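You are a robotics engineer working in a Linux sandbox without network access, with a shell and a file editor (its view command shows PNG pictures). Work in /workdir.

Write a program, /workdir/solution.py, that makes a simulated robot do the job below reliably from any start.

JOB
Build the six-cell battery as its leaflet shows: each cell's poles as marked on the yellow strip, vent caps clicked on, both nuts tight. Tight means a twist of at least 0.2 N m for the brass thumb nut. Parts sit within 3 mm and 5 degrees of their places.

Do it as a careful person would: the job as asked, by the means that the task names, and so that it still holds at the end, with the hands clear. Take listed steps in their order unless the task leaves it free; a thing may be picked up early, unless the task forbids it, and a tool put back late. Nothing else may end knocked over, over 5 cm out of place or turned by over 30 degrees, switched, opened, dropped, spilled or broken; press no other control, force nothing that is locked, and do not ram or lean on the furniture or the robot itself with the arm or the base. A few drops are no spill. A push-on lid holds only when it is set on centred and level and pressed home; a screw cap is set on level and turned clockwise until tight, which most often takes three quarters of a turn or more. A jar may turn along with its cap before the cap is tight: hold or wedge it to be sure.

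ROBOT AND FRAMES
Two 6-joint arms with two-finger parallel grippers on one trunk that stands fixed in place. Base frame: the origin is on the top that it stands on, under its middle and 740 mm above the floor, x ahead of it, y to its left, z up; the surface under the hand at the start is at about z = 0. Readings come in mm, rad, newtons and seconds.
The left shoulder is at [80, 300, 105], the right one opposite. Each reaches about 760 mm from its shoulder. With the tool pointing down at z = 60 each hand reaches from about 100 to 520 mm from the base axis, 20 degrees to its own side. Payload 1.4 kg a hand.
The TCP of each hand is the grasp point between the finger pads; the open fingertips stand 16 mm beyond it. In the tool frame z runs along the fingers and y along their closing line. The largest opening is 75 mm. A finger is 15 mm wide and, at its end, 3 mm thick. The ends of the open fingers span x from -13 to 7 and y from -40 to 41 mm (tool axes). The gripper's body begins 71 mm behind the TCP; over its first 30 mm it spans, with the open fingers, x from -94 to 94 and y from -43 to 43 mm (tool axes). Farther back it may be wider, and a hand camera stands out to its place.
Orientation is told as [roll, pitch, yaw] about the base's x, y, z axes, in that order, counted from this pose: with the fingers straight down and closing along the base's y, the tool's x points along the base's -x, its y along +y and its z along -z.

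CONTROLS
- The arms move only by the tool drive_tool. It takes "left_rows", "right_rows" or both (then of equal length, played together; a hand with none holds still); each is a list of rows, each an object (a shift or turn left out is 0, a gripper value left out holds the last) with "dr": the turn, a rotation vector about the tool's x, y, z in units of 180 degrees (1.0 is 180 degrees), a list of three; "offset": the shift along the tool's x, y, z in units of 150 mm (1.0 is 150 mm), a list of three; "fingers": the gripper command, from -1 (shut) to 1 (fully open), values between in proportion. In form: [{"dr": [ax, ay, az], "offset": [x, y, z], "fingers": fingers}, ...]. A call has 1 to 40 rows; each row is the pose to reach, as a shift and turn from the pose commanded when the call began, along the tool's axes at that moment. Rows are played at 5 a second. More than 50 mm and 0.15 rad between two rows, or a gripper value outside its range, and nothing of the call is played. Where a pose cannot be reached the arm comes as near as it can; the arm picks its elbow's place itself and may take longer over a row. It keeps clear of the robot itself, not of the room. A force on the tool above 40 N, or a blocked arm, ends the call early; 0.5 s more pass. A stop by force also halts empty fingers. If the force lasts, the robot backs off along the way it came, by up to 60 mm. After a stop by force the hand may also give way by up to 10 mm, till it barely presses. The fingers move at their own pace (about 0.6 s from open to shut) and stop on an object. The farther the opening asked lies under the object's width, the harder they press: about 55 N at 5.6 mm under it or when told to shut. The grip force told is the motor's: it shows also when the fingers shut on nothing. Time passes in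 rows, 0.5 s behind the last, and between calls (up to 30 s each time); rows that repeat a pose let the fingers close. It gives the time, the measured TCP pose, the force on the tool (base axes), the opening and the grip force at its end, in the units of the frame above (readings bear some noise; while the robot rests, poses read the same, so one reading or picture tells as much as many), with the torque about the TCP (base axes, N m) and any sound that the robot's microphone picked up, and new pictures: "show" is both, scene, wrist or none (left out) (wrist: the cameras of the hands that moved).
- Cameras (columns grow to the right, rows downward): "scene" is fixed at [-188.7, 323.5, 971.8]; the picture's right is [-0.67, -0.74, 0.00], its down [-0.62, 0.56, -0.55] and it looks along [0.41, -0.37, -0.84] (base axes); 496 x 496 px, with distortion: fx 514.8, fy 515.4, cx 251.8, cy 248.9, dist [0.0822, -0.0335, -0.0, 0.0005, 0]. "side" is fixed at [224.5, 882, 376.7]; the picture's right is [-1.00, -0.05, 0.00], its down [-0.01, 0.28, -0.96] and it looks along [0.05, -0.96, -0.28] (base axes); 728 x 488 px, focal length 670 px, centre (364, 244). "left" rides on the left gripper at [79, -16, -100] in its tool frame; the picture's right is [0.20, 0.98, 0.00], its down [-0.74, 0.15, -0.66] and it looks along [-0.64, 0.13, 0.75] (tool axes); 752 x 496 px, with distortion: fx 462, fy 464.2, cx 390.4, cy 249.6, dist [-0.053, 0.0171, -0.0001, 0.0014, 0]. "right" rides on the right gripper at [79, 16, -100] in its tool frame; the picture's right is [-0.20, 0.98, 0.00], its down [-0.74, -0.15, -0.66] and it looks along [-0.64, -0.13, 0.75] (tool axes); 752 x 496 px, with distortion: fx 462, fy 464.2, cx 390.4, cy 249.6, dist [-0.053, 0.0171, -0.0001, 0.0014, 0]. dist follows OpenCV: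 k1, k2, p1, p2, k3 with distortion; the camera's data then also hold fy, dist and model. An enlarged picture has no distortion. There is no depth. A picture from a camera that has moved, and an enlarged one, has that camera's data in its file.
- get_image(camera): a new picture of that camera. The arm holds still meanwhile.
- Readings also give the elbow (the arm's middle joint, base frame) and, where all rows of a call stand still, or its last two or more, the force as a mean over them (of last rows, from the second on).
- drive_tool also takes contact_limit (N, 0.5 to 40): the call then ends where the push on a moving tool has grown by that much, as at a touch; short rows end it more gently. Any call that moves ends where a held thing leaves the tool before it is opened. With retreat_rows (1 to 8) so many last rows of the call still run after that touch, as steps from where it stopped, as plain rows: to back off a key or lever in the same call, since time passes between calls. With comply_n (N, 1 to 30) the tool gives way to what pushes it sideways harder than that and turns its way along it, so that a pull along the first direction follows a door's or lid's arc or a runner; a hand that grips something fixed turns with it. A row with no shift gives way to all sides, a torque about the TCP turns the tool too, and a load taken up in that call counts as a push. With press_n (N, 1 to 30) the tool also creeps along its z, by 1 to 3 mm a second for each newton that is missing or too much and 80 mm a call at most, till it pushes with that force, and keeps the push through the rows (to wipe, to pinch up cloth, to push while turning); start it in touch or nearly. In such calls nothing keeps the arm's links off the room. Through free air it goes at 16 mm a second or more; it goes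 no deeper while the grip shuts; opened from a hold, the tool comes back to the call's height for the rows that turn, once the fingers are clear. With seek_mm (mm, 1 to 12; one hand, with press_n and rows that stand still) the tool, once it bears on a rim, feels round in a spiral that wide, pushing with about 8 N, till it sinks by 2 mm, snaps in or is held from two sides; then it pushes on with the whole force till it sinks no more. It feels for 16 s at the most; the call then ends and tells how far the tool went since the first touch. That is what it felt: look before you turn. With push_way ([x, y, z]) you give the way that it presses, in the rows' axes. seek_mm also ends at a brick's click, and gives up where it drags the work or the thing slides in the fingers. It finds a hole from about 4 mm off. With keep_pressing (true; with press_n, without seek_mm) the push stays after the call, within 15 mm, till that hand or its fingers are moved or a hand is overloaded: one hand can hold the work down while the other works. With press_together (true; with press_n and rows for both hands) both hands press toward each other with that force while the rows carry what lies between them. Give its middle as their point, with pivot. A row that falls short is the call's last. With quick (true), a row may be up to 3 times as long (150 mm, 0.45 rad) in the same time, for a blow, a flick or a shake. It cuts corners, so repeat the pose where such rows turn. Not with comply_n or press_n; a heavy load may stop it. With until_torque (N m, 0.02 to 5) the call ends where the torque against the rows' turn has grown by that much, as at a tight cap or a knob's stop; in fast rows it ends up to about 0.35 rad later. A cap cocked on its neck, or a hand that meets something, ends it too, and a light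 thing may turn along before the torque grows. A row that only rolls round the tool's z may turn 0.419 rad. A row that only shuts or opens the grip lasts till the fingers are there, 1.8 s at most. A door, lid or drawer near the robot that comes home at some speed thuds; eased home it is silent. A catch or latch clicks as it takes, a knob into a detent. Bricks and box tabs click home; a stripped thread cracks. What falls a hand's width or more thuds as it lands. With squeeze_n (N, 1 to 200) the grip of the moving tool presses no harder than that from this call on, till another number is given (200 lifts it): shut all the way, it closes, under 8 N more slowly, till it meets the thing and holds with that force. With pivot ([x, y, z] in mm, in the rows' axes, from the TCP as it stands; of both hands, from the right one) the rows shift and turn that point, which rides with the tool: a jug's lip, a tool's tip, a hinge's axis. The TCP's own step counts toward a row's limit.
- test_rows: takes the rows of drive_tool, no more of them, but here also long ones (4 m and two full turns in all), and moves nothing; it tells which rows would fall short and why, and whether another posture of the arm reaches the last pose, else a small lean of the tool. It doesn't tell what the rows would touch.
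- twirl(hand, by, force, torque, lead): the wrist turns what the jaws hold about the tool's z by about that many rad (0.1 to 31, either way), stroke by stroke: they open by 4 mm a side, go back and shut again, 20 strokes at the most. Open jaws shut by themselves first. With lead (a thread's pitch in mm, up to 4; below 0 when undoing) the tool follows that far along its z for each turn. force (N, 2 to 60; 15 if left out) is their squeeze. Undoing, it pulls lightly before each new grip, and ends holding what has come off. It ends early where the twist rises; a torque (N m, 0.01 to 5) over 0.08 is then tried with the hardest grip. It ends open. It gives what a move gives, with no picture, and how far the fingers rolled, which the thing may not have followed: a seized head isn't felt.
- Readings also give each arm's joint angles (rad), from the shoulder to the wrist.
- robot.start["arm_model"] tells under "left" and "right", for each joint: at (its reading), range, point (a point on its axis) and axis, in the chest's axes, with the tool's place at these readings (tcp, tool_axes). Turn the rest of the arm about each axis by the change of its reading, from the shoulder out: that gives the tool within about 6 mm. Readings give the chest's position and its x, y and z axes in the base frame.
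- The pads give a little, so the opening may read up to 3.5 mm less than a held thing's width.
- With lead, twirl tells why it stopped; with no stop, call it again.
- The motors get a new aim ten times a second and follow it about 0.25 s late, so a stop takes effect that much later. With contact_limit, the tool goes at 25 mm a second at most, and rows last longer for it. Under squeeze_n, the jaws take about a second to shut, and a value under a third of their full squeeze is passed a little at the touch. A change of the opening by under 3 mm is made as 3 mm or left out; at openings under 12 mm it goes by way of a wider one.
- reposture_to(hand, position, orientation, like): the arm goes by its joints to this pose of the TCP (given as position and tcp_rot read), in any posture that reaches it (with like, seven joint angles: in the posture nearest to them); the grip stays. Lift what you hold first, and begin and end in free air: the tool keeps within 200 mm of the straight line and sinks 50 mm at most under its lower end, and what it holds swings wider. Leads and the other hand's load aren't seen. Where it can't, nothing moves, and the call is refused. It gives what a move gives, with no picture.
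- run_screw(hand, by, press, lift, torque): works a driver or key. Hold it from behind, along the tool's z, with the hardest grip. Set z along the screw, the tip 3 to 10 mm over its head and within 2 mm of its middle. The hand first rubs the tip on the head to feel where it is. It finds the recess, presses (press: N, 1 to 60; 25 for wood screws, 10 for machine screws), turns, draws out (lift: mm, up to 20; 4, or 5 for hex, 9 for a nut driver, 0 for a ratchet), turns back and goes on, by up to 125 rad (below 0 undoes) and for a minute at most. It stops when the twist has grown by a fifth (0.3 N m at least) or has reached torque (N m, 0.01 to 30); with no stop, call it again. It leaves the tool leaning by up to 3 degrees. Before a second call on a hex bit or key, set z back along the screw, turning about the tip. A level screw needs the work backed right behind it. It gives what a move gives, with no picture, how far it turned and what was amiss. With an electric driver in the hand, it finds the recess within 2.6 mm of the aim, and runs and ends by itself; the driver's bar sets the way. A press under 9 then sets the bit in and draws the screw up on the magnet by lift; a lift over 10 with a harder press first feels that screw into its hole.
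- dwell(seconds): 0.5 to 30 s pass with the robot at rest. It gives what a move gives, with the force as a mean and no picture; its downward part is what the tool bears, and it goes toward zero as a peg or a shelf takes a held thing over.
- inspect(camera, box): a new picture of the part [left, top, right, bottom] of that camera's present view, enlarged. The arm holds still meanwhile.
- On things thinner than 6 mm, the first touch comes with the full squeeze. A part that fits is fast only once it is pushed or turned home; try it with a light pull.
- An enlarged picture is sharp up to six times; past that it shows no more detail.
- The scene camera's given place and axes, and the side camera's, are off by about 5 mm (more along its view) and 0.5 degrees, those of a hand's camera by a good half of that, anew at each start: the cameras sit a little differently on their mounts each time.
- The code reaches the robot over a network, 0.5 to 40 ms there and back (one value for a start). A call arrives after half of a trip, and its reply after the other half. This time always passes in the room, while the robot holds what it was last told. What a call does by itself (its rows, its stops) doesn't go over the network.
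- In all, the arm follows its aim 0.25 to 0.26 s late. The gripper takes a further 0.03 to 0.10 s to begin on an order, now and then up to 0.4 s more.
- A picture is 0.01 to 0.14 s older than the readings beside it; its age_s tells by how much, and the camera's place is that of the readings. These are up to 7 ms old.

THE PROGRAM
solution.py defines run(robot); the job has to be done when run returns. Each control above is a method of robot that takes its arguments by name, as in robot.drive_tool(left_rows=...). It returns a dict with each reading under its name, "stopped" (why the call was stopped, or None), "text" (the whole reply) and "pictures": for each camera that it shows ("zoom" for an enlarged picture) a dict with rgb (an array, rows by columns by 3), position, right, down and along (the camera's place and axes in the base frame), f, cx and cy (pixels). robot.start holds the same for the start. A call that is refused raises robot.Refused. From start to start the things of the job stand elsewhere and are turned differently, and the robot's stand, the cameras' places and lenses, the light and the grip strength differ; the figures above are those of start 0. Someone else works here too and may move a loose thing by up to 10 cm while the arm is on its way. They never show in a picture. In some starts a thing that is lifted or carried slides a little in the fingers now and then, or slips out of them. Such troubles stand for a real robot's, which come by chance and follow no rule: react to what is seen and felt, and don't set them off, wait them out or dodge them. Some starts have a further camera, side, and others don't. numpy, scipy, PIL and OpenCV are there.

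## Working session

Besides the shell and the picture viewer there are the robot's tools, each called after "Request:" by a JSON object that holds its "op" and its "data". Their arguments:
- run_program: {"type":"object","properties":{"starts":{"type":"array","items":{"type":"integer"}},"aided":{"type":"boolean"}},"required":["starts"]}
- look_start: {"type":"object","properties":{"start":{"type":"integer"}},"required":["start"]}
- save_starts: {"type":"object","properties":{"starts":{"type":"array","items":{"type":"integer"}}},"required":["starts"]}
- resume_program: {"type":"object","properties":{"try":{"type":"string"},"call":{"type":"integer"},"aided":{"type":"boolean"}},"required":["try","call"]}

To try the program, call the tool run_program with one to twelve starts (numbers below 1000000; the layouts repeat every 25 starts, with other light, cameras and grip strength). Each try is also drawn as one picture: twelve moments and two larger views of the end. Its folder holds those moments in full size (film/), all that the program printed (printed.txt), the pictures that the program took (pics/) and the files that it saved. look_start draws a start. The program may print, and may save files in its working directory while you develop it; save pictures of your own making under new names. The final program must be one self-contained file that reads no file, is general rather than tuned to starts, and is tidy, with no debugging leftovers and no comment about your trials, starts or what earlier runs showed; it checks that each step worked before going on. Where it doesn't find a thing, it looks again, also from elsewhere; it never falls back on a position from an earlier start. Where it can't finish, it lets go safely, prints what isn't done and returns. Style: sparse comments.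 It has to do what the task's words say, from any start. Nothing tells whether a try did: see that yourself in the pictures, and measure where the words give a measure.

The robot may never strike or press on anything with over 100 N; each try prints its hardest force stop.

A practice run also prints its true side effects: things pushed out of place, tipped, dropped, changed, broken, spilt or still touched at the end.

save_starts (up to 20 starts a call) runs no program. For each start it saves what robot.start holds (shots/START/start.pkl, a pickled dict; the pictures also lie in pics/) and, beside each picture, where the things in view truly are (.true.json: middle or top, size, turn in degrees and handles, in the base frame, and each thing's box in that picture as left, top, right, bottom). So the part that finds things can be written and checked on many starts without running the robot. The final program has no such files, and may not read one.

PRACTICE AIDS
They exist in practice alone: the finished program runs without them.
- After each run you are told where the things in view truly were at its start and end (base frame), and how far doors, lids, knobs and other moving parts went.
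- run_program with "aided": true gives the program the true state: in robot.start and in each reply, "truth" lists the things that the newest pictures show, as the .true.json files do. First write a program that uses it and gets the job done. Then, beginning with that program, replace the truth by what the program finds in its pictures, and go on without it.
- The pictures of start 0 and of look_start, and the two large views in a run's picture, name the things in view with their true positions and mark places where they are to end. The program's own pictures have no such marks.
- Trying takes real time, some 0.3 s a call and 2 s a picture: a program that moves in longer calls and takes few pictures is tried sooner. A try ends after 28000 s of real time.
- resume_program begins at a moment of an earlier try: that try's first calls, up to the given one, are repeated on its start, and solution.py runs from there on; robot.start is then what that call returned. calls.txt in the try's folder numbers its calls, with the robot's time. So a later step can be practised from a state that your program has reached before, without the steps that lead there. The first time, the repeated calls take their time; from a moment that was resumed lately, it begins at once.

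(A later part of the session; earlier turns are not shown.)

```bash
cd /workdir && wc -l src/*.py && cat src/85_plan.py
```

```text
   180 src/10_geometry.py
   275 src/20_shapes.py
   246 src/30_view.py
    95 src/40_belief.py
   196 src/50_arm.py
   354 src/60_world.py
   113 src/70_space.py
   262 src/80_rig.py
   248 src/85_plan.py
   509 src/90_job.py
  2478 total


# ---------------------------------------------------------------- ways to hold a part

class Grips:
    """The tool's poses in a part's frame: by closing line (degrees, width, height) and by lean about that line.

    The height is the fingertips' on a part that stands, and the pad's on one that has fallen."""
    # By kind: turns that leave the part alike, the rise that frees the fingers, and the height to lift it by.
    SIZES = dict(cell=(1, 38, 120), cap=(12, 13, 60), link=(2, 17, 65), cover=(2, 20, 70), nut=(12, 12, 60))

    def __init__(self, kind, lines, tilts=(-45, -30, -15, 0, 10, 20, 28, 34, 39, 43), pad=(0.5, 0, 10), fallen=False, slants=(0,)):
        (turns, self.clear, self.top), self.kind, self.pad, found = self.SIZES[kind], kind, np.array(pad), []
        self.turns = np.array([flat(0, 0, 2 * np.pi * k / turns) for k in range(turns)])
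        hand = np.vstack([hand_balls(1), hand_balls(-1)])
        for (yaw, width, height), tilt, slant in itertools.product(lines, tilts, slants):
            T = pose(R=spin(2, yaw * DEG) @ spin(0, slant * DEG) @ spin(1, -tilt * DEG) @ DOWN) @ pose(-self.pad)
            over = max(min(SHAPES[kind].hi[2], LID) - height - (width + 9) * abs(T[2, 1]), 0)
            width = (width + over * abs(T[2, 1])) / np.cos(slant * DEG)
            fingers = (FINGER_LINE + (width / 2 + 3) * Y) * np.array([[(1, 1, 1)], [(1, -1, 1)]])
            T[2, 3] += height - (0 if fallen else move(T, fingers)[..., 2].min())
            if (box_gaps(move(T, hand[:, :3]), SHAPES[kind].hull) > hand[:, 3] + 3).all():
                found.append((T, width, 0.0 if fallen else 0.7 * ((tilt - 5) / 30) ** 2 + (slant / 20) ** 4, tilt))
        self.poses, self.widths, self.costs, self.tilts = map(np.array, zip(*found))


CELL_LINES, ALL_ROUND = [(0, 52), (90, 32), (180, 52), (270, 32)], np.arange(-180, 180, 7.5)
GRIPS = dict(cell=Grips('cell', [(*line, 68) for line in CELL_LINES], range(-45, 61, 15), (-2, 0, 2)),
             cap=Grips('cap', [(0, 16, 3.5)]),
             link=Grips('link', [(0, 14, 7), (90, 24, 7)]),
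             cover=Grips('cover', [(0, 15, 21)], range(-50, 41, 10)),
             nut=Grips('nut', [(0, 25.6, 5)]))
# For tight corners: the closing line slants, and the part squares itself between the fingers.
ASKEW = dict(cell=Grips('cell', [(*line, 62) for line in CELL_LINES], range(-45, 61, 15), (-2, 0, 10), slants=(-18, -9, 9, 18)),
             cap=Grips('cap', [(yaw, 16, 2.3) for yaw in (0, 15)], pad=(0.5, 0, 14), slants=(-30, -22, -12, 12, 22, 30)),
             link=Grips('link', [(0, 14, 4), (90, 24, 6)], slants=(-24, -12, 12, 24)),
             cover=Grips('cover', [(0, 15, 20)], range(-50, 41, 10), slants=(-16, -8, 8, 16)),
             nut=Grips('nut', [(0, 25.6, 2.5)], pad=(0.5, 0, 14), slants=(-18, -9, 9, 18)))
RIGHTING = dict(cell=Grips('cell', [(*line, z) for line in CELL_LINES for z in (76, 48, 20)], range(-120, 121, 15), (0, 0, 7), True),
                cap=Grips('cap', [(0, 16, 8)], ALL_ROUND, (0.5, 0, 12.5), True),
                link=Grips('link', [(0, 14, 14), (90, 24, 15), (90, 58, 2)], ALL_ROUND, (0.5, 0, 12.5), True),
                cover=Grips('cover', [(0, 15, 32)], range(-60, 61, 15), fallen=True),
                nut=Grips('nut', [(0, 25.6, 9.5)], ALL_ROUND, (0.5, 0, 12.5), True))


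COVER_SEAT = FLOOR + COLLAR + LINK_TOP
NUT_SEAT, THREAD_START, THREAD_PITCH, NUT_OPENING = COVER_SEAT + PLATE, 5.5, 1.0, 42.0
# The height over its place at which a part first meets what takes it. A nut's place is where the thread begins.
ENTRY = dict(cell=RIM - FLOOR, cap=NOZZLE - LID, link=POST_TOP - COLLAR, cover=STUD_TOP - COVER_SEAT,
             nut=STUD_TOP - NUT_SEAT - THREAD_START)


class Place:
    def __init__(self, kind, name, holder, T, pockets=()):
        self.kind, self.name, self.holder, self.T, self.pockets = kind, name, holder, T, pockets
        self.entry, self.part, self.tight, self.rest = ENTRY[kind] * (holder is not None), None, False, T

    def base(self):
        return self.holder.part if isinstance(self.holder, Place) else self.holder

    def where(self):
        T = self.T if self.holder is None else self.base().where() @ self.T
        if self.pockets:
            a, b = (move(p.part.where(), (0, self.T[1, 3] * p.T[1, 1], COLLAR)) for p in self.pockets)
            T = pose((a + b) / 2, square(np.c_[unit(b - a), np.cross(T[:3, 2], unit(b - a)), T[:3, 2]]))
        return T

class Planner:
    TWISTS = np.array([flat(0, 0, a * DEG) for a in range(360, -361, -5)])
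    # Tilts from which a part that is let go rights itself.
    TILTS = dict(cell=(0, 10), cap=(0, 10, 20), nut=(0, 10, 18), link=(0, 10, 22), cover=(0,))

    def __init__(self, rig):
        self.arms, self.world, self.space = rig.arms, rig.world, rig.space
        self.spare, self.askew, self.barred = 8.0, False, []

    def rises(self, kind, entry):
        exact = max(entry, GRIPS[kind].clear) + 4
        return np.r_[0, exact / 2, exact, np.linspace(exact, GRIPS[kind].top, 4)[1:]]

    def rate(self, arm, grips, Ts, entry=0.0, skip=None, wanted=True):
        """Costs of holding a part and lifting it, by its pose and by grip. A part in the hand has only the grip that it is in."""
        kind, shape, rises, held = grips.kind, SHAPES[grips.kind], self.rises(grips.kind, entry), skip and skip is arm.held
        poses, widths = (inv(skip.T)[None], np.array([arm.width])) if held else (grips.poses, grips.widths)
        costs, spare, least = np.full((len(Ts), len(poses)), np.inf), *((8, -3.5) if held else (self.spare, self.spare / 2 - 4))
        tools = Ts[:, None] @ poses
        room, slant = arm.solve(tools)[1], abs(tools[..., 2, 1])
        rolled = 13 * DEG * (kind == 'cover' and entry > 0)
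        s, g = np.nonzero((room > (0.036 if held else 0.06) - rolled) & (slant < 0.72) & (tools[..., 2, 2] < -0.2) & wanted)
        if len(s):
            Q, leans = arm.column(Ts[s], poses[g], rises)
            ok = (leans[:, 2] <= rolled) & (leans.max(1) < (24 if kind == 'cell' else 50) * DEG) & (abs(np.diff(Q, axis=1)).max((1, 2)) < 0.8)
            s, g, Q, leans = s[ok], g[ok], Q[ok], leans[ok]
        if len(s):
            bulk = shape.bulk - 7 * np.sign(np.round(shape.bulk - shape.middle)) * (grips is RIGHTING[kind])
            load = carry(np.linalg.inv(poses[g]), bulk)[:, None]
            load = np.where((rises > entry + 3)[:, None, None], load, -arm.chain.TIP * 0.8).reshape(Q.size // 6, -1, 3)
            gaps = self.space.gaps(arm, Q.reshape(-1, 6), np.repeat(widths[g] + spare, len(rises)), load, skip)
            gaps = gaps.reshape(len(s), len(rises), -1).min(1)
            cost = (3 * np.exp(-gaps / 5) + 4 * np.maximum(1 - gaps, 0)).sum(1) + 6 * slant[s, g]
            cost += 6 * np.exp(-arm.chain.room(Q[:, 2]) / 0.06) + 3 * np.exp(-np.maximum(room[s, g], 0) / 0.1)
            cost += (leans.max(1) / (15 if kind == 'cell' else 50) + leans[:, 2] / 3) / DEG
            end_low = abs((arm.where(Q[:, 2]) @ np.linalg.inv(poses[g]))[:, 2, 0]) * shape.hi[0] * (rolled > 0)
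            costs[s, g] = np.where((gaps.min(1) > least) & (end_low < 3), cost + end_low, np.inf)
        if kind == 'nut' and entry:
            costs += sum(np.minimum(np.roll(costs, k, 0), 12) / (1 + k) for k in (1, 2, 3)) / 2
        return costs

    def grips(self, part):
        return (RIGHTING if part.fallen() else ASKEW if self.askew else GRIPS)[part.kind]

    def at_part(self, arm, part):
        """After failures with a part the costs are stirred, so that other grips get their turn."""
        grips = self.grips(part)
        costs = self.rate(arm, grips, part.where() @ grips.turns, self.sunk(part), part) + grips.costs
        return costs + part.failures * np.random.default_rng([part.failures, arm.side + 1]).uniform(1, 3, costs.shape[1])

    def sunk(self, part):
        """How deep a loose part may sit on or in another one."""
        return ENTRY[part.kind] * (part.where()[2, 3] > 5 and not part.fallen())

    def at_place(self, arm, place, part=None):
        grips = GRIPS[place.kind]
        return self.rate(arm, grips, place.where() @ grips.turns, place.entry, part)

    def sweep(self, arm, T, grasp, nut):
        """Joint angles for turning a nut clockwise from +360 to -360 degrees, and which of them the arm can take."""
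        Q, room = arm.solve(T @ self.TWISTS @ grasp)
        free = room > 0.05
        if free.any():
            free[free] = self.space.gaps(arm, Q[free], NUT_OPENING, skip=nut).min(1) > 1
        free[1:] &= ~free[:-1] | (abs(np.diff(Q, axis=0)).max(1) < 0.3)
        return Q, free

    def stroke(self, nut, T):
        """The arm, and the tool's poses about a nut at T, for the longest turn that can be made in one grip."""
        grips, ways = GRIPS['nut'], []
        for arm in self.arms:
            for grasp, cost in zip(grips.poses, grips.costs):
                free = self.sweep(arm, T, grasp, nut)[1]
                for a, b in np.nonzero(np.diff(np.r_[0, free, 0]))[0].reshape(-1, 2):
                    starts = [i for i in range(a, min(b - 5, a + 6)) if self.open_above(arm, T @ self.TWISTS[i], grasp, nut)]
                    if starts:
                        poses = self.TWISTS[starts[0]:min(b, starts[0] + 34)] @ grasp
                        ways.append((len(poses) - 3 * cost + (abs(arm.q - arm.rest).max() > 0.1), arm, poses))
        if not ways:
            raise Trouble('no way to turn a nut')
        return max(ways, key=lambda way: way[0])[1:]

    def open_above(self, arm, T, grasp, nut):
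        Q, leans = arm.column(T[None], grasp[None], np.array([0, 12, 24, 45.0]))
        return leans[0, 2] == 0 and np.isfinite(leans).all() and self.space.gaps(arm, Q[0], NUT_OPENING, skip=nut).min() > 1

    def spots(self, part, count):
        """Free points of the table for setting a part down, the handiest first."""
        floor, radius = self.world.floor, norm(part.shape.hi[:2])
        bare = cv2.distanceTransform(np.uint8((floor.votes > 0) | (floor.near(part, 25) & (part.holder is None))), cv2.DIST_L2, 5) * floor.STEP
        P = floor.grid[(bare > min(radius, 35) + 10) & (floor.grid[..., 0] > 110) & floor.inside(100)]
        free = np.min([box_gaps(move(inv(t.where()), P + 3 * Z), t.shape.hull) for t in self.world.shown() if t is not part], 0)
        reach = np.max([norm(P - arm.chain.base) for arm in self.arms], 0)
        cost = np.where(free > min(radius, 30) + 18, reach / 60 + 40 / np.maximum(free - min(radius, 30), 1) + (free < 60), np.inf)
        found, cost = [], cost + np.maximum(220 - norm(P), 0) / 25
        for p in self.barred:
            cost += 10 * (norm(P - p) < 70)
        while len(found) < count and np.isfinite(cost).any():
            found.append(P[cost.argmin()])
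            cost[norm(P - found[-1]) < 35 + 3 * len(found)] = np.inf
        return found

    def stands(self, part, p, upright, tilts=(0,)):
        """Ways to let a part go at p, upright or else lying: its poses, those that it then settles in, and their costs."""
        kind, rng = part.kind, np.random.default_rng([part.moves, part.failures, int(norm(p))])
        yaws = rng.uniform(0, np.pi) + np.arange(8) * np.pi / 4
        ways = [(part.shape.laid(axis, deg + tilt), part.shape.laid(axis, deg), abs(tilt) / 8)
                for deg in ([0] if upright else FALLEN[kind][1]) for tilt in tilts for axis in FALLEN[kind][0][:4 if deg or tilt else 1]]
        ways = [(flat(*p[:2], yaw) @ T, flat(*p[:2], yaw) @ rest, cost) for T, rest, cost in ways for yaw in yaws]
        Ts, rests, costs = map(np.array, zip(*ways))
        P = carry(rests, part.shape.bulk).reshape(-1, 3)
        for thing in self.world.shown():
            if thing is not part and norm(thing.middle() - p) < thing.shape.size + 2 * part.shape.size + 15:
                costs[box_gaps(move(inv(thing.where()), P), thing.shape.hull).reshape(len(Ts), -1).min(1) < 15] = np.inf
        return Ts, rests, costs

    def there(self, arm, part, grips, Ts, costs, wanted=True):
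        """Costs of setting a part down, by pose and by grip."""
        turns = grips.turns[:1]
        if part is arm.held and len(grips.turns) > 1:
            across = grips.turns[:, :3, :3] @ part.T[1, :3]
            turns = grips.turns if len(grips.turns) == 2 else grips.turns[abs(across[:, 1]) > 0.96]
        elif len(grips.turns) > 1:
            turns = grips.turns[::len(grips.turns) // 2]
        wanted = np.repeat(np.isfinite(costs), len(turns))[:, None] & wanted
        rated = self.rate(arm, grips, (Ts[:, None] @ turns).reshape(-1, 4, 4), 0.0, part, wanted)
        return rated.reshape(len(Ts), len(turns), -1).min(1) + costs[:, None]

    def ends(self, places):
        """What each grip costs at the best of these places. A steep one hides a cell's pocket from the hand's camera."""
        costs = {arm: [self.at_place(arm, place).min(0) + 5 * (GRIPS[place.kind].tilts > 45) for place in places] for arm in self.arms}
        return {arm: np.min(costs[arm] or [0], 0) for arm in self.arms}

    def afterward(self, part, T, ends):
        """What it costs to go on with a part that has been set down at T."""
        grips, costs = (RIGHTING if lean(T) > 0.1 else GRIPS)[part.kind], [np.inf]
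        held = {arm: arm.held for arm in self.arms}
        for arm in self.arms:
            arm.held = None
            if lean(T) > 0.1:
                first = self.rate(arm, grips, T @ grips.turns, skip=part).min(0)
                Ts, _, extra = self.stands(part, move(T, part.shape.middle), True, self.TILTS[part.kind])
                costs.append((first + self.there(arm, part, grips, Ts, extra, np.isfinite(first))).min() + 10)
            elif np.isfinite(ends[arm]).any():
                costs.append((self.rate(arm, grips, T @ grips.turns, skip=part).min(0) + grips.costs + ends[arm]).min())
            arm.held = held[arm]
        return min(costs)

    def relay(self, arm, part, first, ends, limit=np.inf):
        """The best spot for setting a part down and taking it anew: the whole cost, the spot, and each grip's cost there."""
        best, grips, odd = (limit, None, None), self.grips(part), part.fallen() or part is arm.held
        for upright in (True, False)[:1 + odd]:
            tilts = (0,) if not odd else self.TILTS[part.kind] if upright else (0, 10)
            for p in self.spots(part, 12 if odd else 8):
                Ts, rests, costs = self.stands(part, p, upright, tilts)
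                there = self.there(arm, part, grips, Ts, costs, np.isfinite(first))
                sums = (first + there).min(1) + 4 + 3 * part.moves
                for i in np.argsort(sums)[:4 if upright else 2]:
                    if sums[i] + (1 if upright else 14) < best[0]:
                        spot = Place(part.kind, 'a free spot', None, Ts[i])
                        spot.rest = rests[i]
                        cost = sums[i] + min(self.afterward(part, rests[i], ends), 60 + 9 * lean(rests[i]) if odd else np.inf)
                        best = min(best, (cost, spot, there[i]), key=lambda way: way[0])
            if best[0] < 45:
                break
        return best

    def choose(self, parts, places):
        """The next move: its cost, an arm, a part, the places it may go to, and what each grip costs from there on."""
        idle, ends = {arm: 0.7 * (abs(arm.q - arm.rest).max() < 0.1) for arm in self.arms}, self.ends(places * (not self.askew))
        picks = {(arm, part): self.at_part(arm, part).min(0) + idle[arm] for arm in self.arms for part in parts}
        keys = sorted((key for key in picks if np.isfinite(picks[key]).any()), key=lambda key: picks[key].min())
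        standing, fallen = ([key for key in keys if key[1].fallen() == down] for down in (False, True))
        ways = [((picks[arm, part] + ends[arm]).min(), arm, part, places, ends[arm]) for arm, part in standing]
        best = min(ways, key=lambda way: way[0], default=(np.inf,) * 5)
        for arm, part in fallen[:3] + standing[:2]:
            urgent = 20 * part.fallen()
            if best[0] + urgent > 9:
                cost, spot, there = self.relay(arm, part, picks[arm, part], ends, best[0] + urgent)
                best = (cost - urgent, arm, part, [spot], there) if spot else best
        return best
```

```bash
cd /workdir && cat src/90_job.py
```

```text
# ---------------------------------------------------------------- the job

def allow(mm, up, tilt, yaw):
    return np.array([mm, mm, up, tilt * DEG, tilt * DEG, yaw * DEG])


class Job:
    # How near a part must be over its place before it goes down.
    AIM = dict(cell=allow(1.2, 2.5, 1.5, 2), cap=allow(0.6, 1.5, 2.5, 30), link=allow(0.8, 1.5, 2.5, 2),
               cover=allow(0.8, 2, 1, 0.35), nut=allow(0.5, 1.5, 2, 30))

    # Where else to aim if it doesn't go in: mm along and across the line of sight, and degrees. For the rest, and for the cover.
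    TRIES = ([(0, 0, 0), (1.5, 0, 0), (-1.5, 0, 0), (0, 1.2, 0), (0, -1.2, 0), (3, 0, 0), (-3, 0, 0)],
             [(0, 0, 0), (0, 0, 0), (0, 0, 0.7), (0, 0, -0.7), (2, 0, 0), (-2, 0, 0), (0, 2, 0), (0, -2, 0)])

    # Twists (N m) as read, with the joints' friction: from where a nut bears, and where it is well tight.
    SNUG, TIGHT = 0.18, 0.5

    def __init__(self, robot):
        self.rig = Rig(robot)
        self.world, self.space, self.belief = self.rig.world, self.rig.space, self.rig.belief
        self.planner, self.steps, self.rounds = Planner(self.rig), [], []
        self.part, self.shaken, self.doubt, self.whole = None, False, False, set()

    def lay_out(self):
        """The leaflet's steps. The carrier's frame has the strip at -y and pocket 1 at -x."""
        rig, world = self.rig, self.world
        if not rig.explore(lambda: world.all('carrier')):
            raise Trouble('the carrier is not to be found')
        carrier = world.all('carrier')[0]
        for _ in range(3):
            side = int(world.strip < 0)
            if abs(world.strip) > 5 and (abs(world.marks[side]) > 2).sum() >= 3:
                break
            out = carrier.where()[:3, 1] * (2 * side - 1)
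            marks = move(carrier.where(), np.outer(np.arange(6) - 2.5, PITCH * X) + 25 * Z) + 32 * out
            rig.view_from_above(rig.arms, marks, np.ones(6), out)
        if not world.strip:
            raise Trouble('the yellow strip was not seen')
        side = int(world.strip < 0)
        red_first = (world.marks[side] * (-1) ** np.arange(6)).sum() * (1 - 2 * side) >= 0
        carrier.become(carrier.guess() @ flat(0, 0, np.pi * side))
        pockets = [Place('cell', f'cell {i + 1}', carrier, flat((i - 2.5) * PITCH, 0, np.pi * ((i % 2 == 0) != red_first), FLOOR)) for i in range(6)]
        caps = [Place('cap', f'vent cap {i + 1}', pocket, pose(LID * Z)) for i, pocket in enumerate(pockets)]
        links = [Place('link', f'link {i + 1}-{i + 2}', carrier, flat((i - 2) * PITCH, POST * (-1) ** i, 0, FLOOR + COLLAR), pockets[i:i + 2])
                 for i in range(5)]
        cover = Place('cover', 'the cover', carrier, pose(COVER_SEAT * Z))
        nuts = [Place('nut', f'thumb nut {i + 1}', carrier, pose((x, 0, NUT_SEAT + THREAD_START))) for i, x in enumerate((-STUD, STUD))]
        self.steps = [pockets[::2], pockets[1::2], caps, links[::2], links[1::2], [cover], nuts]
        # One nut run home alone would tip the cover, so the other is brought down to it first.
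        self.rounds = [(nuts[0], 0.6), (nuts[1], None), (nuts[0], None), (nuts[1], None)]

    def line(self, arm, T, grasp, rises):
        Q, leans = arm.column(T[None], grasp[None], np.asarray(rises, float))
        if np.isinf(leans).any():
            raise Trouble(f'out of the {arm.name} arm\'s reach')
        return Q[0]

    def rise(self, arm, T, height, speed=0.6):
        """Straight up from here, or leaning about T where reach runs out, as far as the robot's own body allows."""
        Q, leans = arm.column(T[None], (inv(T) @ arm.where())[None], np.linspace(0, height, 12)[1:])
        Q = np.vstack([arm.q, Q[np.isfinite(leans)]])
        gaps = arm.own_gaps(Q, *arm.balls(Q, arm.width))
        Q = Q[1:np.argmin(np.r_[gaps > min(gaps[0], 0) - 4, False])]
        if len(Q):
            self.rig.glide(arm, Q, speed)

    def sight(self, arm, T, grasp, height, point):
        """Takes the hand over T, set back as far as its camera needs to have the point in view."""
        back, shares, shifts = unit((T @ grasp)[:3, 0] * (1, 1, 0)), np.array([1, 0.8, 0.6]), (0, 25, 50, 80, 120)
        ways = np.array(list(itertools.product(shifts, shares)))
        Q, leans = arm.column(np.array([pose(k * back) @ T for k in shifts]), grasp, shares * height)
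        Q, leans = Q.reshape(-1, 6), leans.ravel()
        eyes = arm.where(Q) @ arm.mount.T
        P = ((point - eyes[:, :3, 3])[:, None] @ eyes[:, :3, :3])[:, 0]
        gaps = self.space.gaps(arm, Q, max(arm.opening, arm.width * bool(arm.held)), arm.held and move(arm.held.T, arm.held.shape.bulk))
        cost = 30 * np.maximum(-0.3 - P[:, 1] / P[:, 2], 0) + ways @ (0.01, -3) + 30 * np.exp(-gaps.min(1) / 4) + leans
        cost[leans > (22 * DEG if arm.held and arm.held.kind == 'cell' else 1)] += 50
        self.rig.travel(arm, Q[cost.argmin()])

    def take(self, arm, part, later):
        rig, grips, kind = self.rig, self.planner.grips(part), part.kind
        rises, choice = self.planner.rises(kind, self.planner.sunk(part)), None
        for attempt in range(5):
            costs = self.planner.at_part(arm, part) + later
            if choice is not None and costs[choice] < costs.min() + 2 and part.fit and norm(part.where()[:3, 3] - T[:3, 3]) < 15:
                break
            choice = np.unravel_index(costs.argmin(), costs.shape)
            if np.isinf(costs[choice]):
                raise Trouble(f'no way to take the {kind} as it now lies')
            turned, grasp, width = grips.turns[choice[0]], grips.poses[choice[1]], grips.widths[choice[1]]
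            T = part.where() @ turned
            arm.opening = min(width + 22, 75)
            self.sight(arm, T, grasp, rises[2] + 45 - 15 * (attempt % 2), move(T, part.shape.key))
            rig.look(arm, part)
            if part.lost or self.planner.grips(part) is not grips:
                raise Trouble(f'the {kind} does not lie as it did')
        else:
            if not part.fit and (part.sightings < 4 or part.failures > 1):
                self.world.forget(part)
            raise Trouble(f'the {kind} was not seen well')
        Q = self.line(arm, part.where() @ turned, grasp, rises)
        spares = np.array([22, 16, 11, self.planner.spare][3 * (grips is ASKEW[kind]):])
        gaps = np.array([self.space.gaps(arm, Q, width + spare, skip=part)[:, 2:].min() for spare in spares])
        spare = spares[np.argmax(np.minimum(gaps, spares / 2) + 0.01 * spares)]
        arm.opening, room = min(width + spare, 75), np.clip(min(gaps[spares == spare][0], spare / 2) / 3, 1, 2.5)
        rig.travel(arm, Q[2], 0.6)
        if part not in rig.look(arm, part, most=4, seek=False):
            raise Trouble(f'the {kind} is not under the hand')
        T = part.where() @ turned
        rig.settle(arm, pose(rises[2] * Z) @ T @ grasp, grips.pad, allow(room, 5, 4, 4), 5)
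        rig.glide(arm, self.line(arm, T, grasp, rises[1::-1]), 0.3)
        if not rig.settle(arm, T @ grasp, grips.pad, allow(1.8, 1.3, 3, 3 if kind != 'cover' else 1.5) * (1, 1, 1, 1, 1, 9 if len(grips.turns) > 2 and not part.fallen() else 1), 6):
            if norm(move(arm.where(), grips.pad) - move(T @ grasp, grips.pad)) > 4:
                raise Trouble(f'the fingers did not get round the {kind}')
        rig.shut(arm)
        if not width - 4.5 - 6 * (grips is ASKEW[kind]) < arm.width < width + 2.5:
            raise Trouble(f'the fingers missed the {kind}')
        self.hold(arm, part)
        self.rise(arm, arm.held.where(), grips.top)
        rig.look(arm, part, most=3)

    def hold(self, arm, part):
        """The part now rides with the hand, squared and centred between the fingers."""
        floor = self.world.floor
        floor.votes[floor.near(part, 15) & (not self.planner.sunk(part))] = 2
        part.pass_to(arm)
        arm.held, arm.gripped = part, arm.width
        self.unsettle(part, *(2, 8) if self.planner.askew else (1, 2))
        pinch = part.shape.key[2] * Z
        across = part.T[1, :3]
        axes = [Z] if len(GRIPS[part.kind].turns) > 2 else [Z, np.eye(3)[abs(across[:2]).argmin()]]
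        rows = [np.r_[across, np.cross(pinch, across)]] + [np.r_[0, 0, 0, np.cross(axis, across)] for axis in axes]
        misses = np.r_[-move(part.T, pinch)[1], -(axes @ across)]
        self.belief.measure(Guess(None, rows @ part.A), misses, [0.3, 0.01, 0.01][:len(rows)])

    def unsettle(self, part, mm, deg):
        A = adjoint(pose(part.shape.key[2] * Z))
        part.loosen(A @ spread(mm, deg) @ A.T)

    def offset(self, part, seat):
        """How far a part is from its seat: sideways and upward (mm), tilt and turn (degrees)."""
        T = inv(seat) @ part.where()
        count = len(GRIPS[part.kind].turns)
        return norm(T[:2, 3]), T[2, 3], lean(T) / DEG, abs(wrap(yaw_of(T) * count)) / count / DEG * (count < 3)

    def watch(self, arm, part, place):
        """Looks at a part and at what it goes onto."""
        near = [p.part for p in place.pockets] + [place.base()] * (place.base() is not None)
        good = self.rig.look(arm, part, *near, most=3 + len(near), seek=False)
        if part.kind == 'nut' and place.holder and part is arm.held:
            self.rig.overlook(move(place.where(), [0 * Z]), part, place.base(), detail=2.6, seek=False)
        placed = lambda: any(t.kind == 'carrier' or isinstance(t.holder, Thing) for t in good)
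        if place.holder and (part.kind == 'cover' or not placed()):
            carrier = self.steps[0][0].holder
            good += self.rig.overlook(move(carrier.where(), carrier.shape.bulk), part, carrier, detail=1.3, seek=False)
            if carrier.lost or not (placed() or part.kind == 'cover'):
                raise Trouble(f'the place of {place.name} is not where it was')
        return part in good

    def put(self, arm, places):
        rig, part = self.rig, arm.held
        kind, grips = part.kind, GRIPS[part.kind]
        costs = {place: self.planner.at_place(arm, place, part)[:, 0] for place in places}
        place = min(costs, key=lambda p: costs[p].min())
        if np.isinf(costs[place].min()):
            return self.set_down(arm)
        turned, rises = grips.turns[costs[place].argmin()], self.planner.rises(kind, place.entry)
        seat = lambda: place.where() @ turned
        line = lambda heights: self.line(arm, seat(), inv(part.T), heights)
        self.unsettle(part, 0.3, 0.7)
        aside = 70 * seat()[:3, 1] * np.sign(seat()[:3, 1] @ (arm.chain.base - seat()[:3, 3])) * (kind == 'cover' and place.entry > 0)
        self.sight(arm, pose(aside) @ seat(), inv(part.T), rises[-1], move(seat(), place.entry * Z))
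        rig.look(arm, part, place.base())
        rig.travel(arm, line(rises)[-1], then=line(np.linspace(rises[-1], place.entry + 8, 8)), speed=0.6)
        self.watch(arm, part, place)
        if place.holder is None:
            rig.glide(arm, line([3, -1]), 0.15, False)
            if self.offset(part, seat())[1] > 7:
                self.planner.barred.append(seat()[:3, 3])
                raise Trouble(f'something keeps the {kind} off the table')
        else:
            ahead = unit((part.where() - arm.camera().T)[:3, 3] * (1, 1, 0))
            for along, across, twist in self.TRIES[kind == 'cover']:
                shift = pose(along * ahead + across * np.cross(Z, ahead))
                if self.insert(arm, part, place, lambda: shift @ seat() @ flat(0, 0, twist * DEG)):
                    break
                rig.glide(arm, line(np.linspace(self.offset(part, seat())[1], place.entry + 6, 5)[1:]), 0.2)
                self.watch(arm, part, place)
            else:
                raise Trouble(f'{place.name} does not go in')
            self.seated(part, place, seat())
        self.let_go(arm, place.base())
        self.check(arm, part, place, turned)

    def insert(self, arm, part, place, seat):
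        rig, within, entry = self.rig, self.AIM[part.kind], place.entry
        height = lambda: self.offset(part, seat())[1]
        drop = np.eye(6)[1] / (norm(seat()[:2, 3] - arm.chain.base[:2]) - arm.chain.OUT)
        for attempt in range(4):
            hover = arm.where(self.line(arm, seat(), inv(part.T), [entry - 1])[0] - 4.5 * drop)
            if attempt and rig.settle(arm, hover, part.T[:3, 3], within, 0):
                break
            rig.settle(arm, hover, part.T[:3, 3], within)
            self.watch(arm, part, place)
            if self.offset(part, seat())[0] > 20:
                break
        if self.offset(part, seat())[0] > 5:
            raise Trouble(f'{place.name} cannot be brought over its place')
        rig.drive(arm, arm.commands(arm.q + np.linspace(0, height() - entry + 6, 7)[[1, 2, 3, 4, 5, 6, 6], None] * drop))
        for force in (4, 7):
            if height() > entry - 3.5:
                self.press(arm, part, force)
        if part.kind == 'nut':
            return self.start_thread(arm, part, height)
        if height() > entry - 3:
            return False
        if part.kind == 'cap':
            return self.snap(arm, part, height)
        rig.glide(arm, self.line(arm, seat(), inv(part.T), np.linspace(height(), -1.5, 4)[1:]), 0.15, False)
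        self.unsettle(part, 0.7, 1.5)
        place.base().loosen(place.base().resting(0.7, 0.3))
        self.watch(arm, part, place)
        _, up, tilt, _ = self.offset(part, seat())
        return up < 3.5 + 0.4 * tilt * (part.kind == 'cover') and tilt < (11 if part.kind == 'cover' else 7)

    def press(self, arm, part, force):
        self.rig.drive(arm, [arm.q + arm.sag(arm.q) + arm.strain(arm.q, -force * Z, part.T[:3, 3])] * 2)

    def snap(self, arm, part, height):
        for force in range(8, 33, 4):
            self.press(arm, part, force)
            snapped = 'snap' in self.rig.heard
            if snapped or height() < -5:
                break
        self.press(arm, part, 0)
        return snapped

    def twist(self, arm, Q, push, speed):
        Q = arm.paced(Q, speed)
        Q = np.vstack([Q, Q[-1]])
        self.rig.drive(arm, arm.commands(Q) + [arm.strain(q, -push * Z, GRIPS['nut'].pad) for q in Q])

    def start_thread(self, arm, nut, height):
        """Turns the nut to and fro under a light push till it has dropped over the stud's tip."""
        for _ in range(2):
            T = pose(nut.where()[:3, 3])
            Q, free = (a[len(a) // 2:] for a in self.planner.sweep(arm, T, inv(T) @ arm.where(), nut))
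            path = Q[:1 + np.argmin(np.r_[free[1:23], 0])]
            self.twist(arm, path, 3, 0.5)
            if height() < 5:
                break
            self.twist(arm, path[::-1], 3, 0.5)
            if height() >= 5:
                break
        return height() < 5

    def seated(self, part, place, seat):
        """A part that has gone home shows where it was in the hand, which betters the aim with the next one."""
        base = place.base().guess()
        off = (base @ (inv(base.T) @ seat)).inv() @ part.guess()
        self.belief.measure(Guess(None, off.A[:2]), -nudge_of(off.T)[:2], [0.6, 0.6])

    def let_go(self, arm, holder):
        rig, part = self.rig, arm.held
        T = part.where()
        spares = np.array([14, 10, 7, 5])
        gaps = np.array([self.space.gaps(arm, arm.q, arm.gripped + spare + 1.5)[0, 4:].min() for spare in spares])
        part.pass_to(holder)
        arm.held = None
        rig.release(arm, arm.gripped + 1.5 + spares[np.argmax(np.minimum(gaps, spares / 2))])
        self.rise(arm, T, GRIPS[part.kind].clear + 15, 0.3)

    def sits(self, part, place, play=1.0):
        seats = place.where() @ GRIPS[part.kind].turns[:2]
        side, up, tilt, turn = min((self.offset(part, seat) for seat in seats), key=lambda off: off[3])
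        return side < 2 * play and abs(up) < (5 if part.kind == 'nut' else 1.6 * play) and max(tilt, turn) < 3.3 * play

    def check(self, arm, part, place, turned):
        """Makes sure that a part that was let go sits as it should, by a second look from elsewhere if need be."""
        rig, grips, seat = self.rig, GRIPS[part.kind], place.where() @ turned
        if place.holder is None:
            part.restart(place.rest, np.zeros((6, 6)))
            part.loosen(part.resting(3 + 20 * lean(inv(place.T) @ place.rest), 4))
            part.moves += 1
            self.rise(arm, seat, grips.top - grips.clear - 15)
            return rig.look(arm, part)
        home, doubt = inv(part.holder.where()) @ seat, spread((1.2, 1.2, 3.5 if part.kind == 'nut' else 1.2), 2)
        place.part = part
        for look in range(5):
            part.restart(home, doubt * (1, 1, 1, 9, 9)[look])
            if look > 1:
                rig.view_from_above([arm], move(seat, part.shape.bulk), np.ones(len(part.shape.bulk)), wanted=[part])
            seen = bool(part.fit) if look > 1 else self.watch(arm, part, place)
            if not look:
                self.rise(arm, seat, grips.top - grips.clear - 15)
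            if seen and self.sits(part, place, 1 + 0.1 * look):
                return
            if part.kind == 'cap' and look:
                return part.restart(home, doubt / 9)
            if seen and look > 2:
                break
        place.part = None
        if seen:
            part.pass_to(None)
        else:
            self.world.forget(part)
        raise Trouble(f'{place.name} does not sit right')

    def set_down(self, arm):
        places = [place for places in self.steps for place in places if place.kind == arm.held.kind and not place.part]
        spot = self.loosely(lambda: self.planner.relay(arm, arm.held, 0, self.planner.ends(places)))[1]
        if spot is None:
            raise Trouble(f'no spot to set the {arm.held.kind} down on')
        self.put(arm, [spot])

    def loosely(self, plan):
        """The best plan with the usual room for the fingers; if that is poor, with less room or with the hand askew."""
        ways = []
        for manner in ((8.0, False, 0), (4.0, False, 8), (6.0, True, 12), (1.0, False, 40), (1.0, True, 44)):
            if ways and min(ways)[0] < manner[2] + 14:
                break
            self.planner.spare, self.planner.askew = manner[:2]
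            way = plan()
            ways.append((way[0] + manner[2], manner, way))
        _, (self.planner.spare, self.planner.askew, _), way = min(ways)
        return way

    def torque(self, arm, nut):
        """The twist (N m) with which the nut resists a clockwise turn, the joints' friction included."""
        return arm.torque[2] + np.cross(arm.where()[:3, 3] - nut.where()[:3, 3], arm.force)[2] / 1000

    def wring(self, arm, nut, path, torque, near):
        """One stroke, in shorter steps near the seat and in the hardest grip once the nut bears. Returns its last twist."""
        at, end, firm = 0, len(path) - 1, torque > self.SNUG
        self.rig.shut(arm, 200 if firm else 25)
        if not 22 < arm.width < 27.5:
            raise Trouble('the fingers missed a nut')
        last = 0
        while at < end:
            degrees = np.clip((0.9 - last) / 0.2, 1, 4) if firm else 30 if near else 360
            to = min(at + degrees / 5, end)
            Q = between(np.linspace(at, to, 2 + int(to - at)), np.arange(end + 1), path)
            if firm:
                self.rig.drive(arm, arm.commands(Q)[[-1, -1]])
            else:
                self.twist(arm, Q[1:], 1, 0.9)
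            at, before, last = to, last, self.torque(arm, nut)
            torque = min((before + last) / 2, last) if firm else min(last, self.TIGHT)
            if torque > self.TIGHT:
                break
            if torque > self.SNUG and not firm and at < end:
                self.rig.shut(arm)
                firm = True
        self.rig.release(arm, NUT_OPENING)
        if torque <= self.TIGHT:
            self.rig.glide(arm, path[::-1])
        nut.T = nut.T @ pose(-THREAD_PITCH * at / 72 * Z)
        nut.loosen(spread((0, 0, 0.3), 0))
        return torque

    def screw(self, place, level=None):
        """Runs a nut down, stroke by stroke, to that height over the level cover; or else till it is tight."""
        rig, nut, cover = self.rig, place.part, self.steps[-2][0].part
        self.part, height = nut, lambda: nut.T[2, 3] - NUT_SEAT
        nut.restart(pose((place.T[0, 3], 0, nut.T[2, 3])), spread((0.2, 0.2, 1), 0.3))
        arm, poses = self.planner.stroke(nut, place.where() @ pose(-THREAD_START * Z))
        arm.opening = NUT_OPENING
        self.sight(arm, nut.where(), poses[0], 60, nut.where()[:3, 3])
        rig.look(arm, nut, place.base())
        rig.travel(arm, self.line(arm, nut.where(), poses[0], [17])[0], 0.6)
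        if not self.watch(arm, nut, place):
            raise Trouble(f'{place.name} is not under the hand')
        rig.glide(arm, self.line(arm, nut.where(), poses[0], [8, 0]), 0.3)
        torque = self.TIGHT * place.tight
        for _ in range(6 + 900 // len(poses)):
            cover.loosen(spread(0.15, 0.05))
            self.watch(arm, nut, place)
            if level is not None and height() < level + 2 * (torque > self.SNUG):
                break
            rig.settle(arm, nut.where() @ poses[0], GRIPS['nut'].pad, allow(2, 1.5, 3, 6), 3)
            torque = self.wring(arm, nut, arm.solve(nut.where() @ poses)[0], torque, height() < 1.5 or torque > self.SNUG)
            place.tight = torque > self.TIGHT
            if place.tight:
                break
        else:
            raise Trouble(f'{place.name} does not run down')
        self.rise(arm, nut.where(), 50, 0.4)

    def audit(self):
        """Opens again each place whose part has been knocked off it. Returns whether there was one."""
        rig, carrier = self.rig, self.steps[0][0].holder
        places = [place for places in self.steps[3:] for place in places if place.part]
        places = [place for place in places if place.kind == places[-1].kind]
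        if places:
            rig.overlook(move(carrier.where(), carrier.shape.bulk), *(place.part for place in places), detail=1.4, seek=False)
        for place in places:
            part = place.part
            part.misses = min(part.misses, 1)
            for _ in range(3):
                if part.misses in (1, 2):
                    part.loosen(spread(0.7, 1))
                    rig.view_from_above(rig.arms, move(part.where(), part.shape.bulk), np.ones(len(part.shape.bulk)), wanted=[part])
            if part.misses > 2:
                place.part, place.tight = None, False
                self.world.forget(part)
        self.doubt = False
        return not all(place.part for place in places)

    def advance(self):
        """Makes one move toward the first step that isn't done."""
        rig, world, carrier = self.rig, self.world, self.steps[0][0].holder
        places = next((left for places in self.steps if (left := [place for place in places if not place.part])), None)
        if carrier.lost:
            rig.overlook(world.floor.grid[world.floor.near(carrier, 100)])
        for arm in rig.arms:
            if arm.held:
                due = places and places[0].kind == arm.held.kind and not carrier.lost
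                return self.put(arm, places) if due and arm.held.failures % 3 < 2 else self.set_down(arm)
        if not carrier.lost and (self.doubt or places and places[0].kind == 'cover') and self.audit():
            return
        if not places:
            self.screw(*self.rounds[0])
            return self.rounds.pop(0)
        kind = places[0].kind
        if not rig.explore(lambda: world.loose(kind) and not carrier.lost):
            raise Trouble(f'no {"carrier" if carrier.lost else kind} is to be found')
        astray = [part for part in world.loose(kind) if self.planner.sunk(part) and part.failures < 3]
        cost, arm, part, targets, later = self.loosely(lambda: self.planner.choose(astray or world.loose(kind), places))
        if np.isinf(cost):
            for part in world.loose(kind):
                part.failures += 1
                rig.view_from_above(rig.arms, move(part.where(), part.shape.bulk), np.ones(len(part.shape.bulk)), wanted=[part])
            rig.explore(lambda: kind not in world.missing(), 4)
            raise Trouble(f'no {kind} can be brought to its place')
        self.part, self.whole = part, set(FALLEN) - set(world.missing())
        self.take(arm, part, later)
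        self.put(arm, targets)

    def recover(self):
        """Gets a working hand clear, and finds out how things stand."""
        rig, world, drop = self.rig, self.world, None
        for arm in rig.arms:
            if arm.held and arm.width < arm.gripped - 4:
                drop = arm.held.middle()
                world.forget(arm.held)
                arm.held = None
            if not arm.held and not arm.opening:
                rig.release(arm, max(arm.width + 12, 40 * (drop is not None)))
            if abs(arm.q - arm.rest).max() > 0.1:
                T = arm.held.where() if arm.held else arm.where()
                self.rise(arm, T, np.clip(170 - T[2, 3], 10, 70), 0.4)
                rig.look(arm, arm.held)
        if drop is not None:
            P = world.floor.grid[::2, ::2][norm(world.floor.grid[::2, ::2, :2] - drop[:2]) < 130] + 20 * Z
            for _ in range(2):
                rig.view_from_above(rig.arms, P, np.exp(-(norm(P[:, :2] - drop[:2]) / 90) ** 2))
        rig.explore(lambda: not self.whole & set(world.missing()), 12)
        self.shaken, self.doubt, self.whole = False, True, self.whole - set(world.missing())

    def insist(self, step, patience):
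        """Repeats a step till it goes through."""
        for left in range(patience, -1, -1):
            try:
                if self.shaken:
                    self.recover()
                return step()
            except Trouble as trouble:
                self.shaken = True
                if not left:
                    raise
                print('Trying again:', trouble)
                if self.part:
                    self.part.failures += 1

    def build(self):
        if not self.steps:
            self.insist(self.rig.survey, 3)
            self.insist(self.lay_out, 3)
        for _ in range(80):
            if self.rounds:
                self.insist(self.advance, 9)

    def clear(self, arm):
        if arm.held:
            self.set_down(arm)
        self.rig.travel(arm, PARK)

    def finish(self):
        """Sets down what is still held, takes the hands away, and tells what isn't done."""
        for arm in sorted(self.rig.arms, key=lambda arm: not arm.held):
            try:
                self.insist(lambda: self.clear(arm), 3)
            except Trouble as trouble:
                print(f'The {arm.name} hand is not back at rest:', trouble)
        undone = [f'{place.name} is not in place' for places in self.steps for place in places if not place.part]
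        undone += [f'{place.name} is not tight' for places in self.steps[-1:] for place in places if not place.tight]
        print('Not done: ' + ('; '.join(undone) or 'the whole job') if undone or not self.steps else 'The battery is built.')


def run(robot):
    job = Job(robot)
    try:
        job.build()
    except Trouble as trouble:
        print('Giving up:', trouble)
    job.finish()
```

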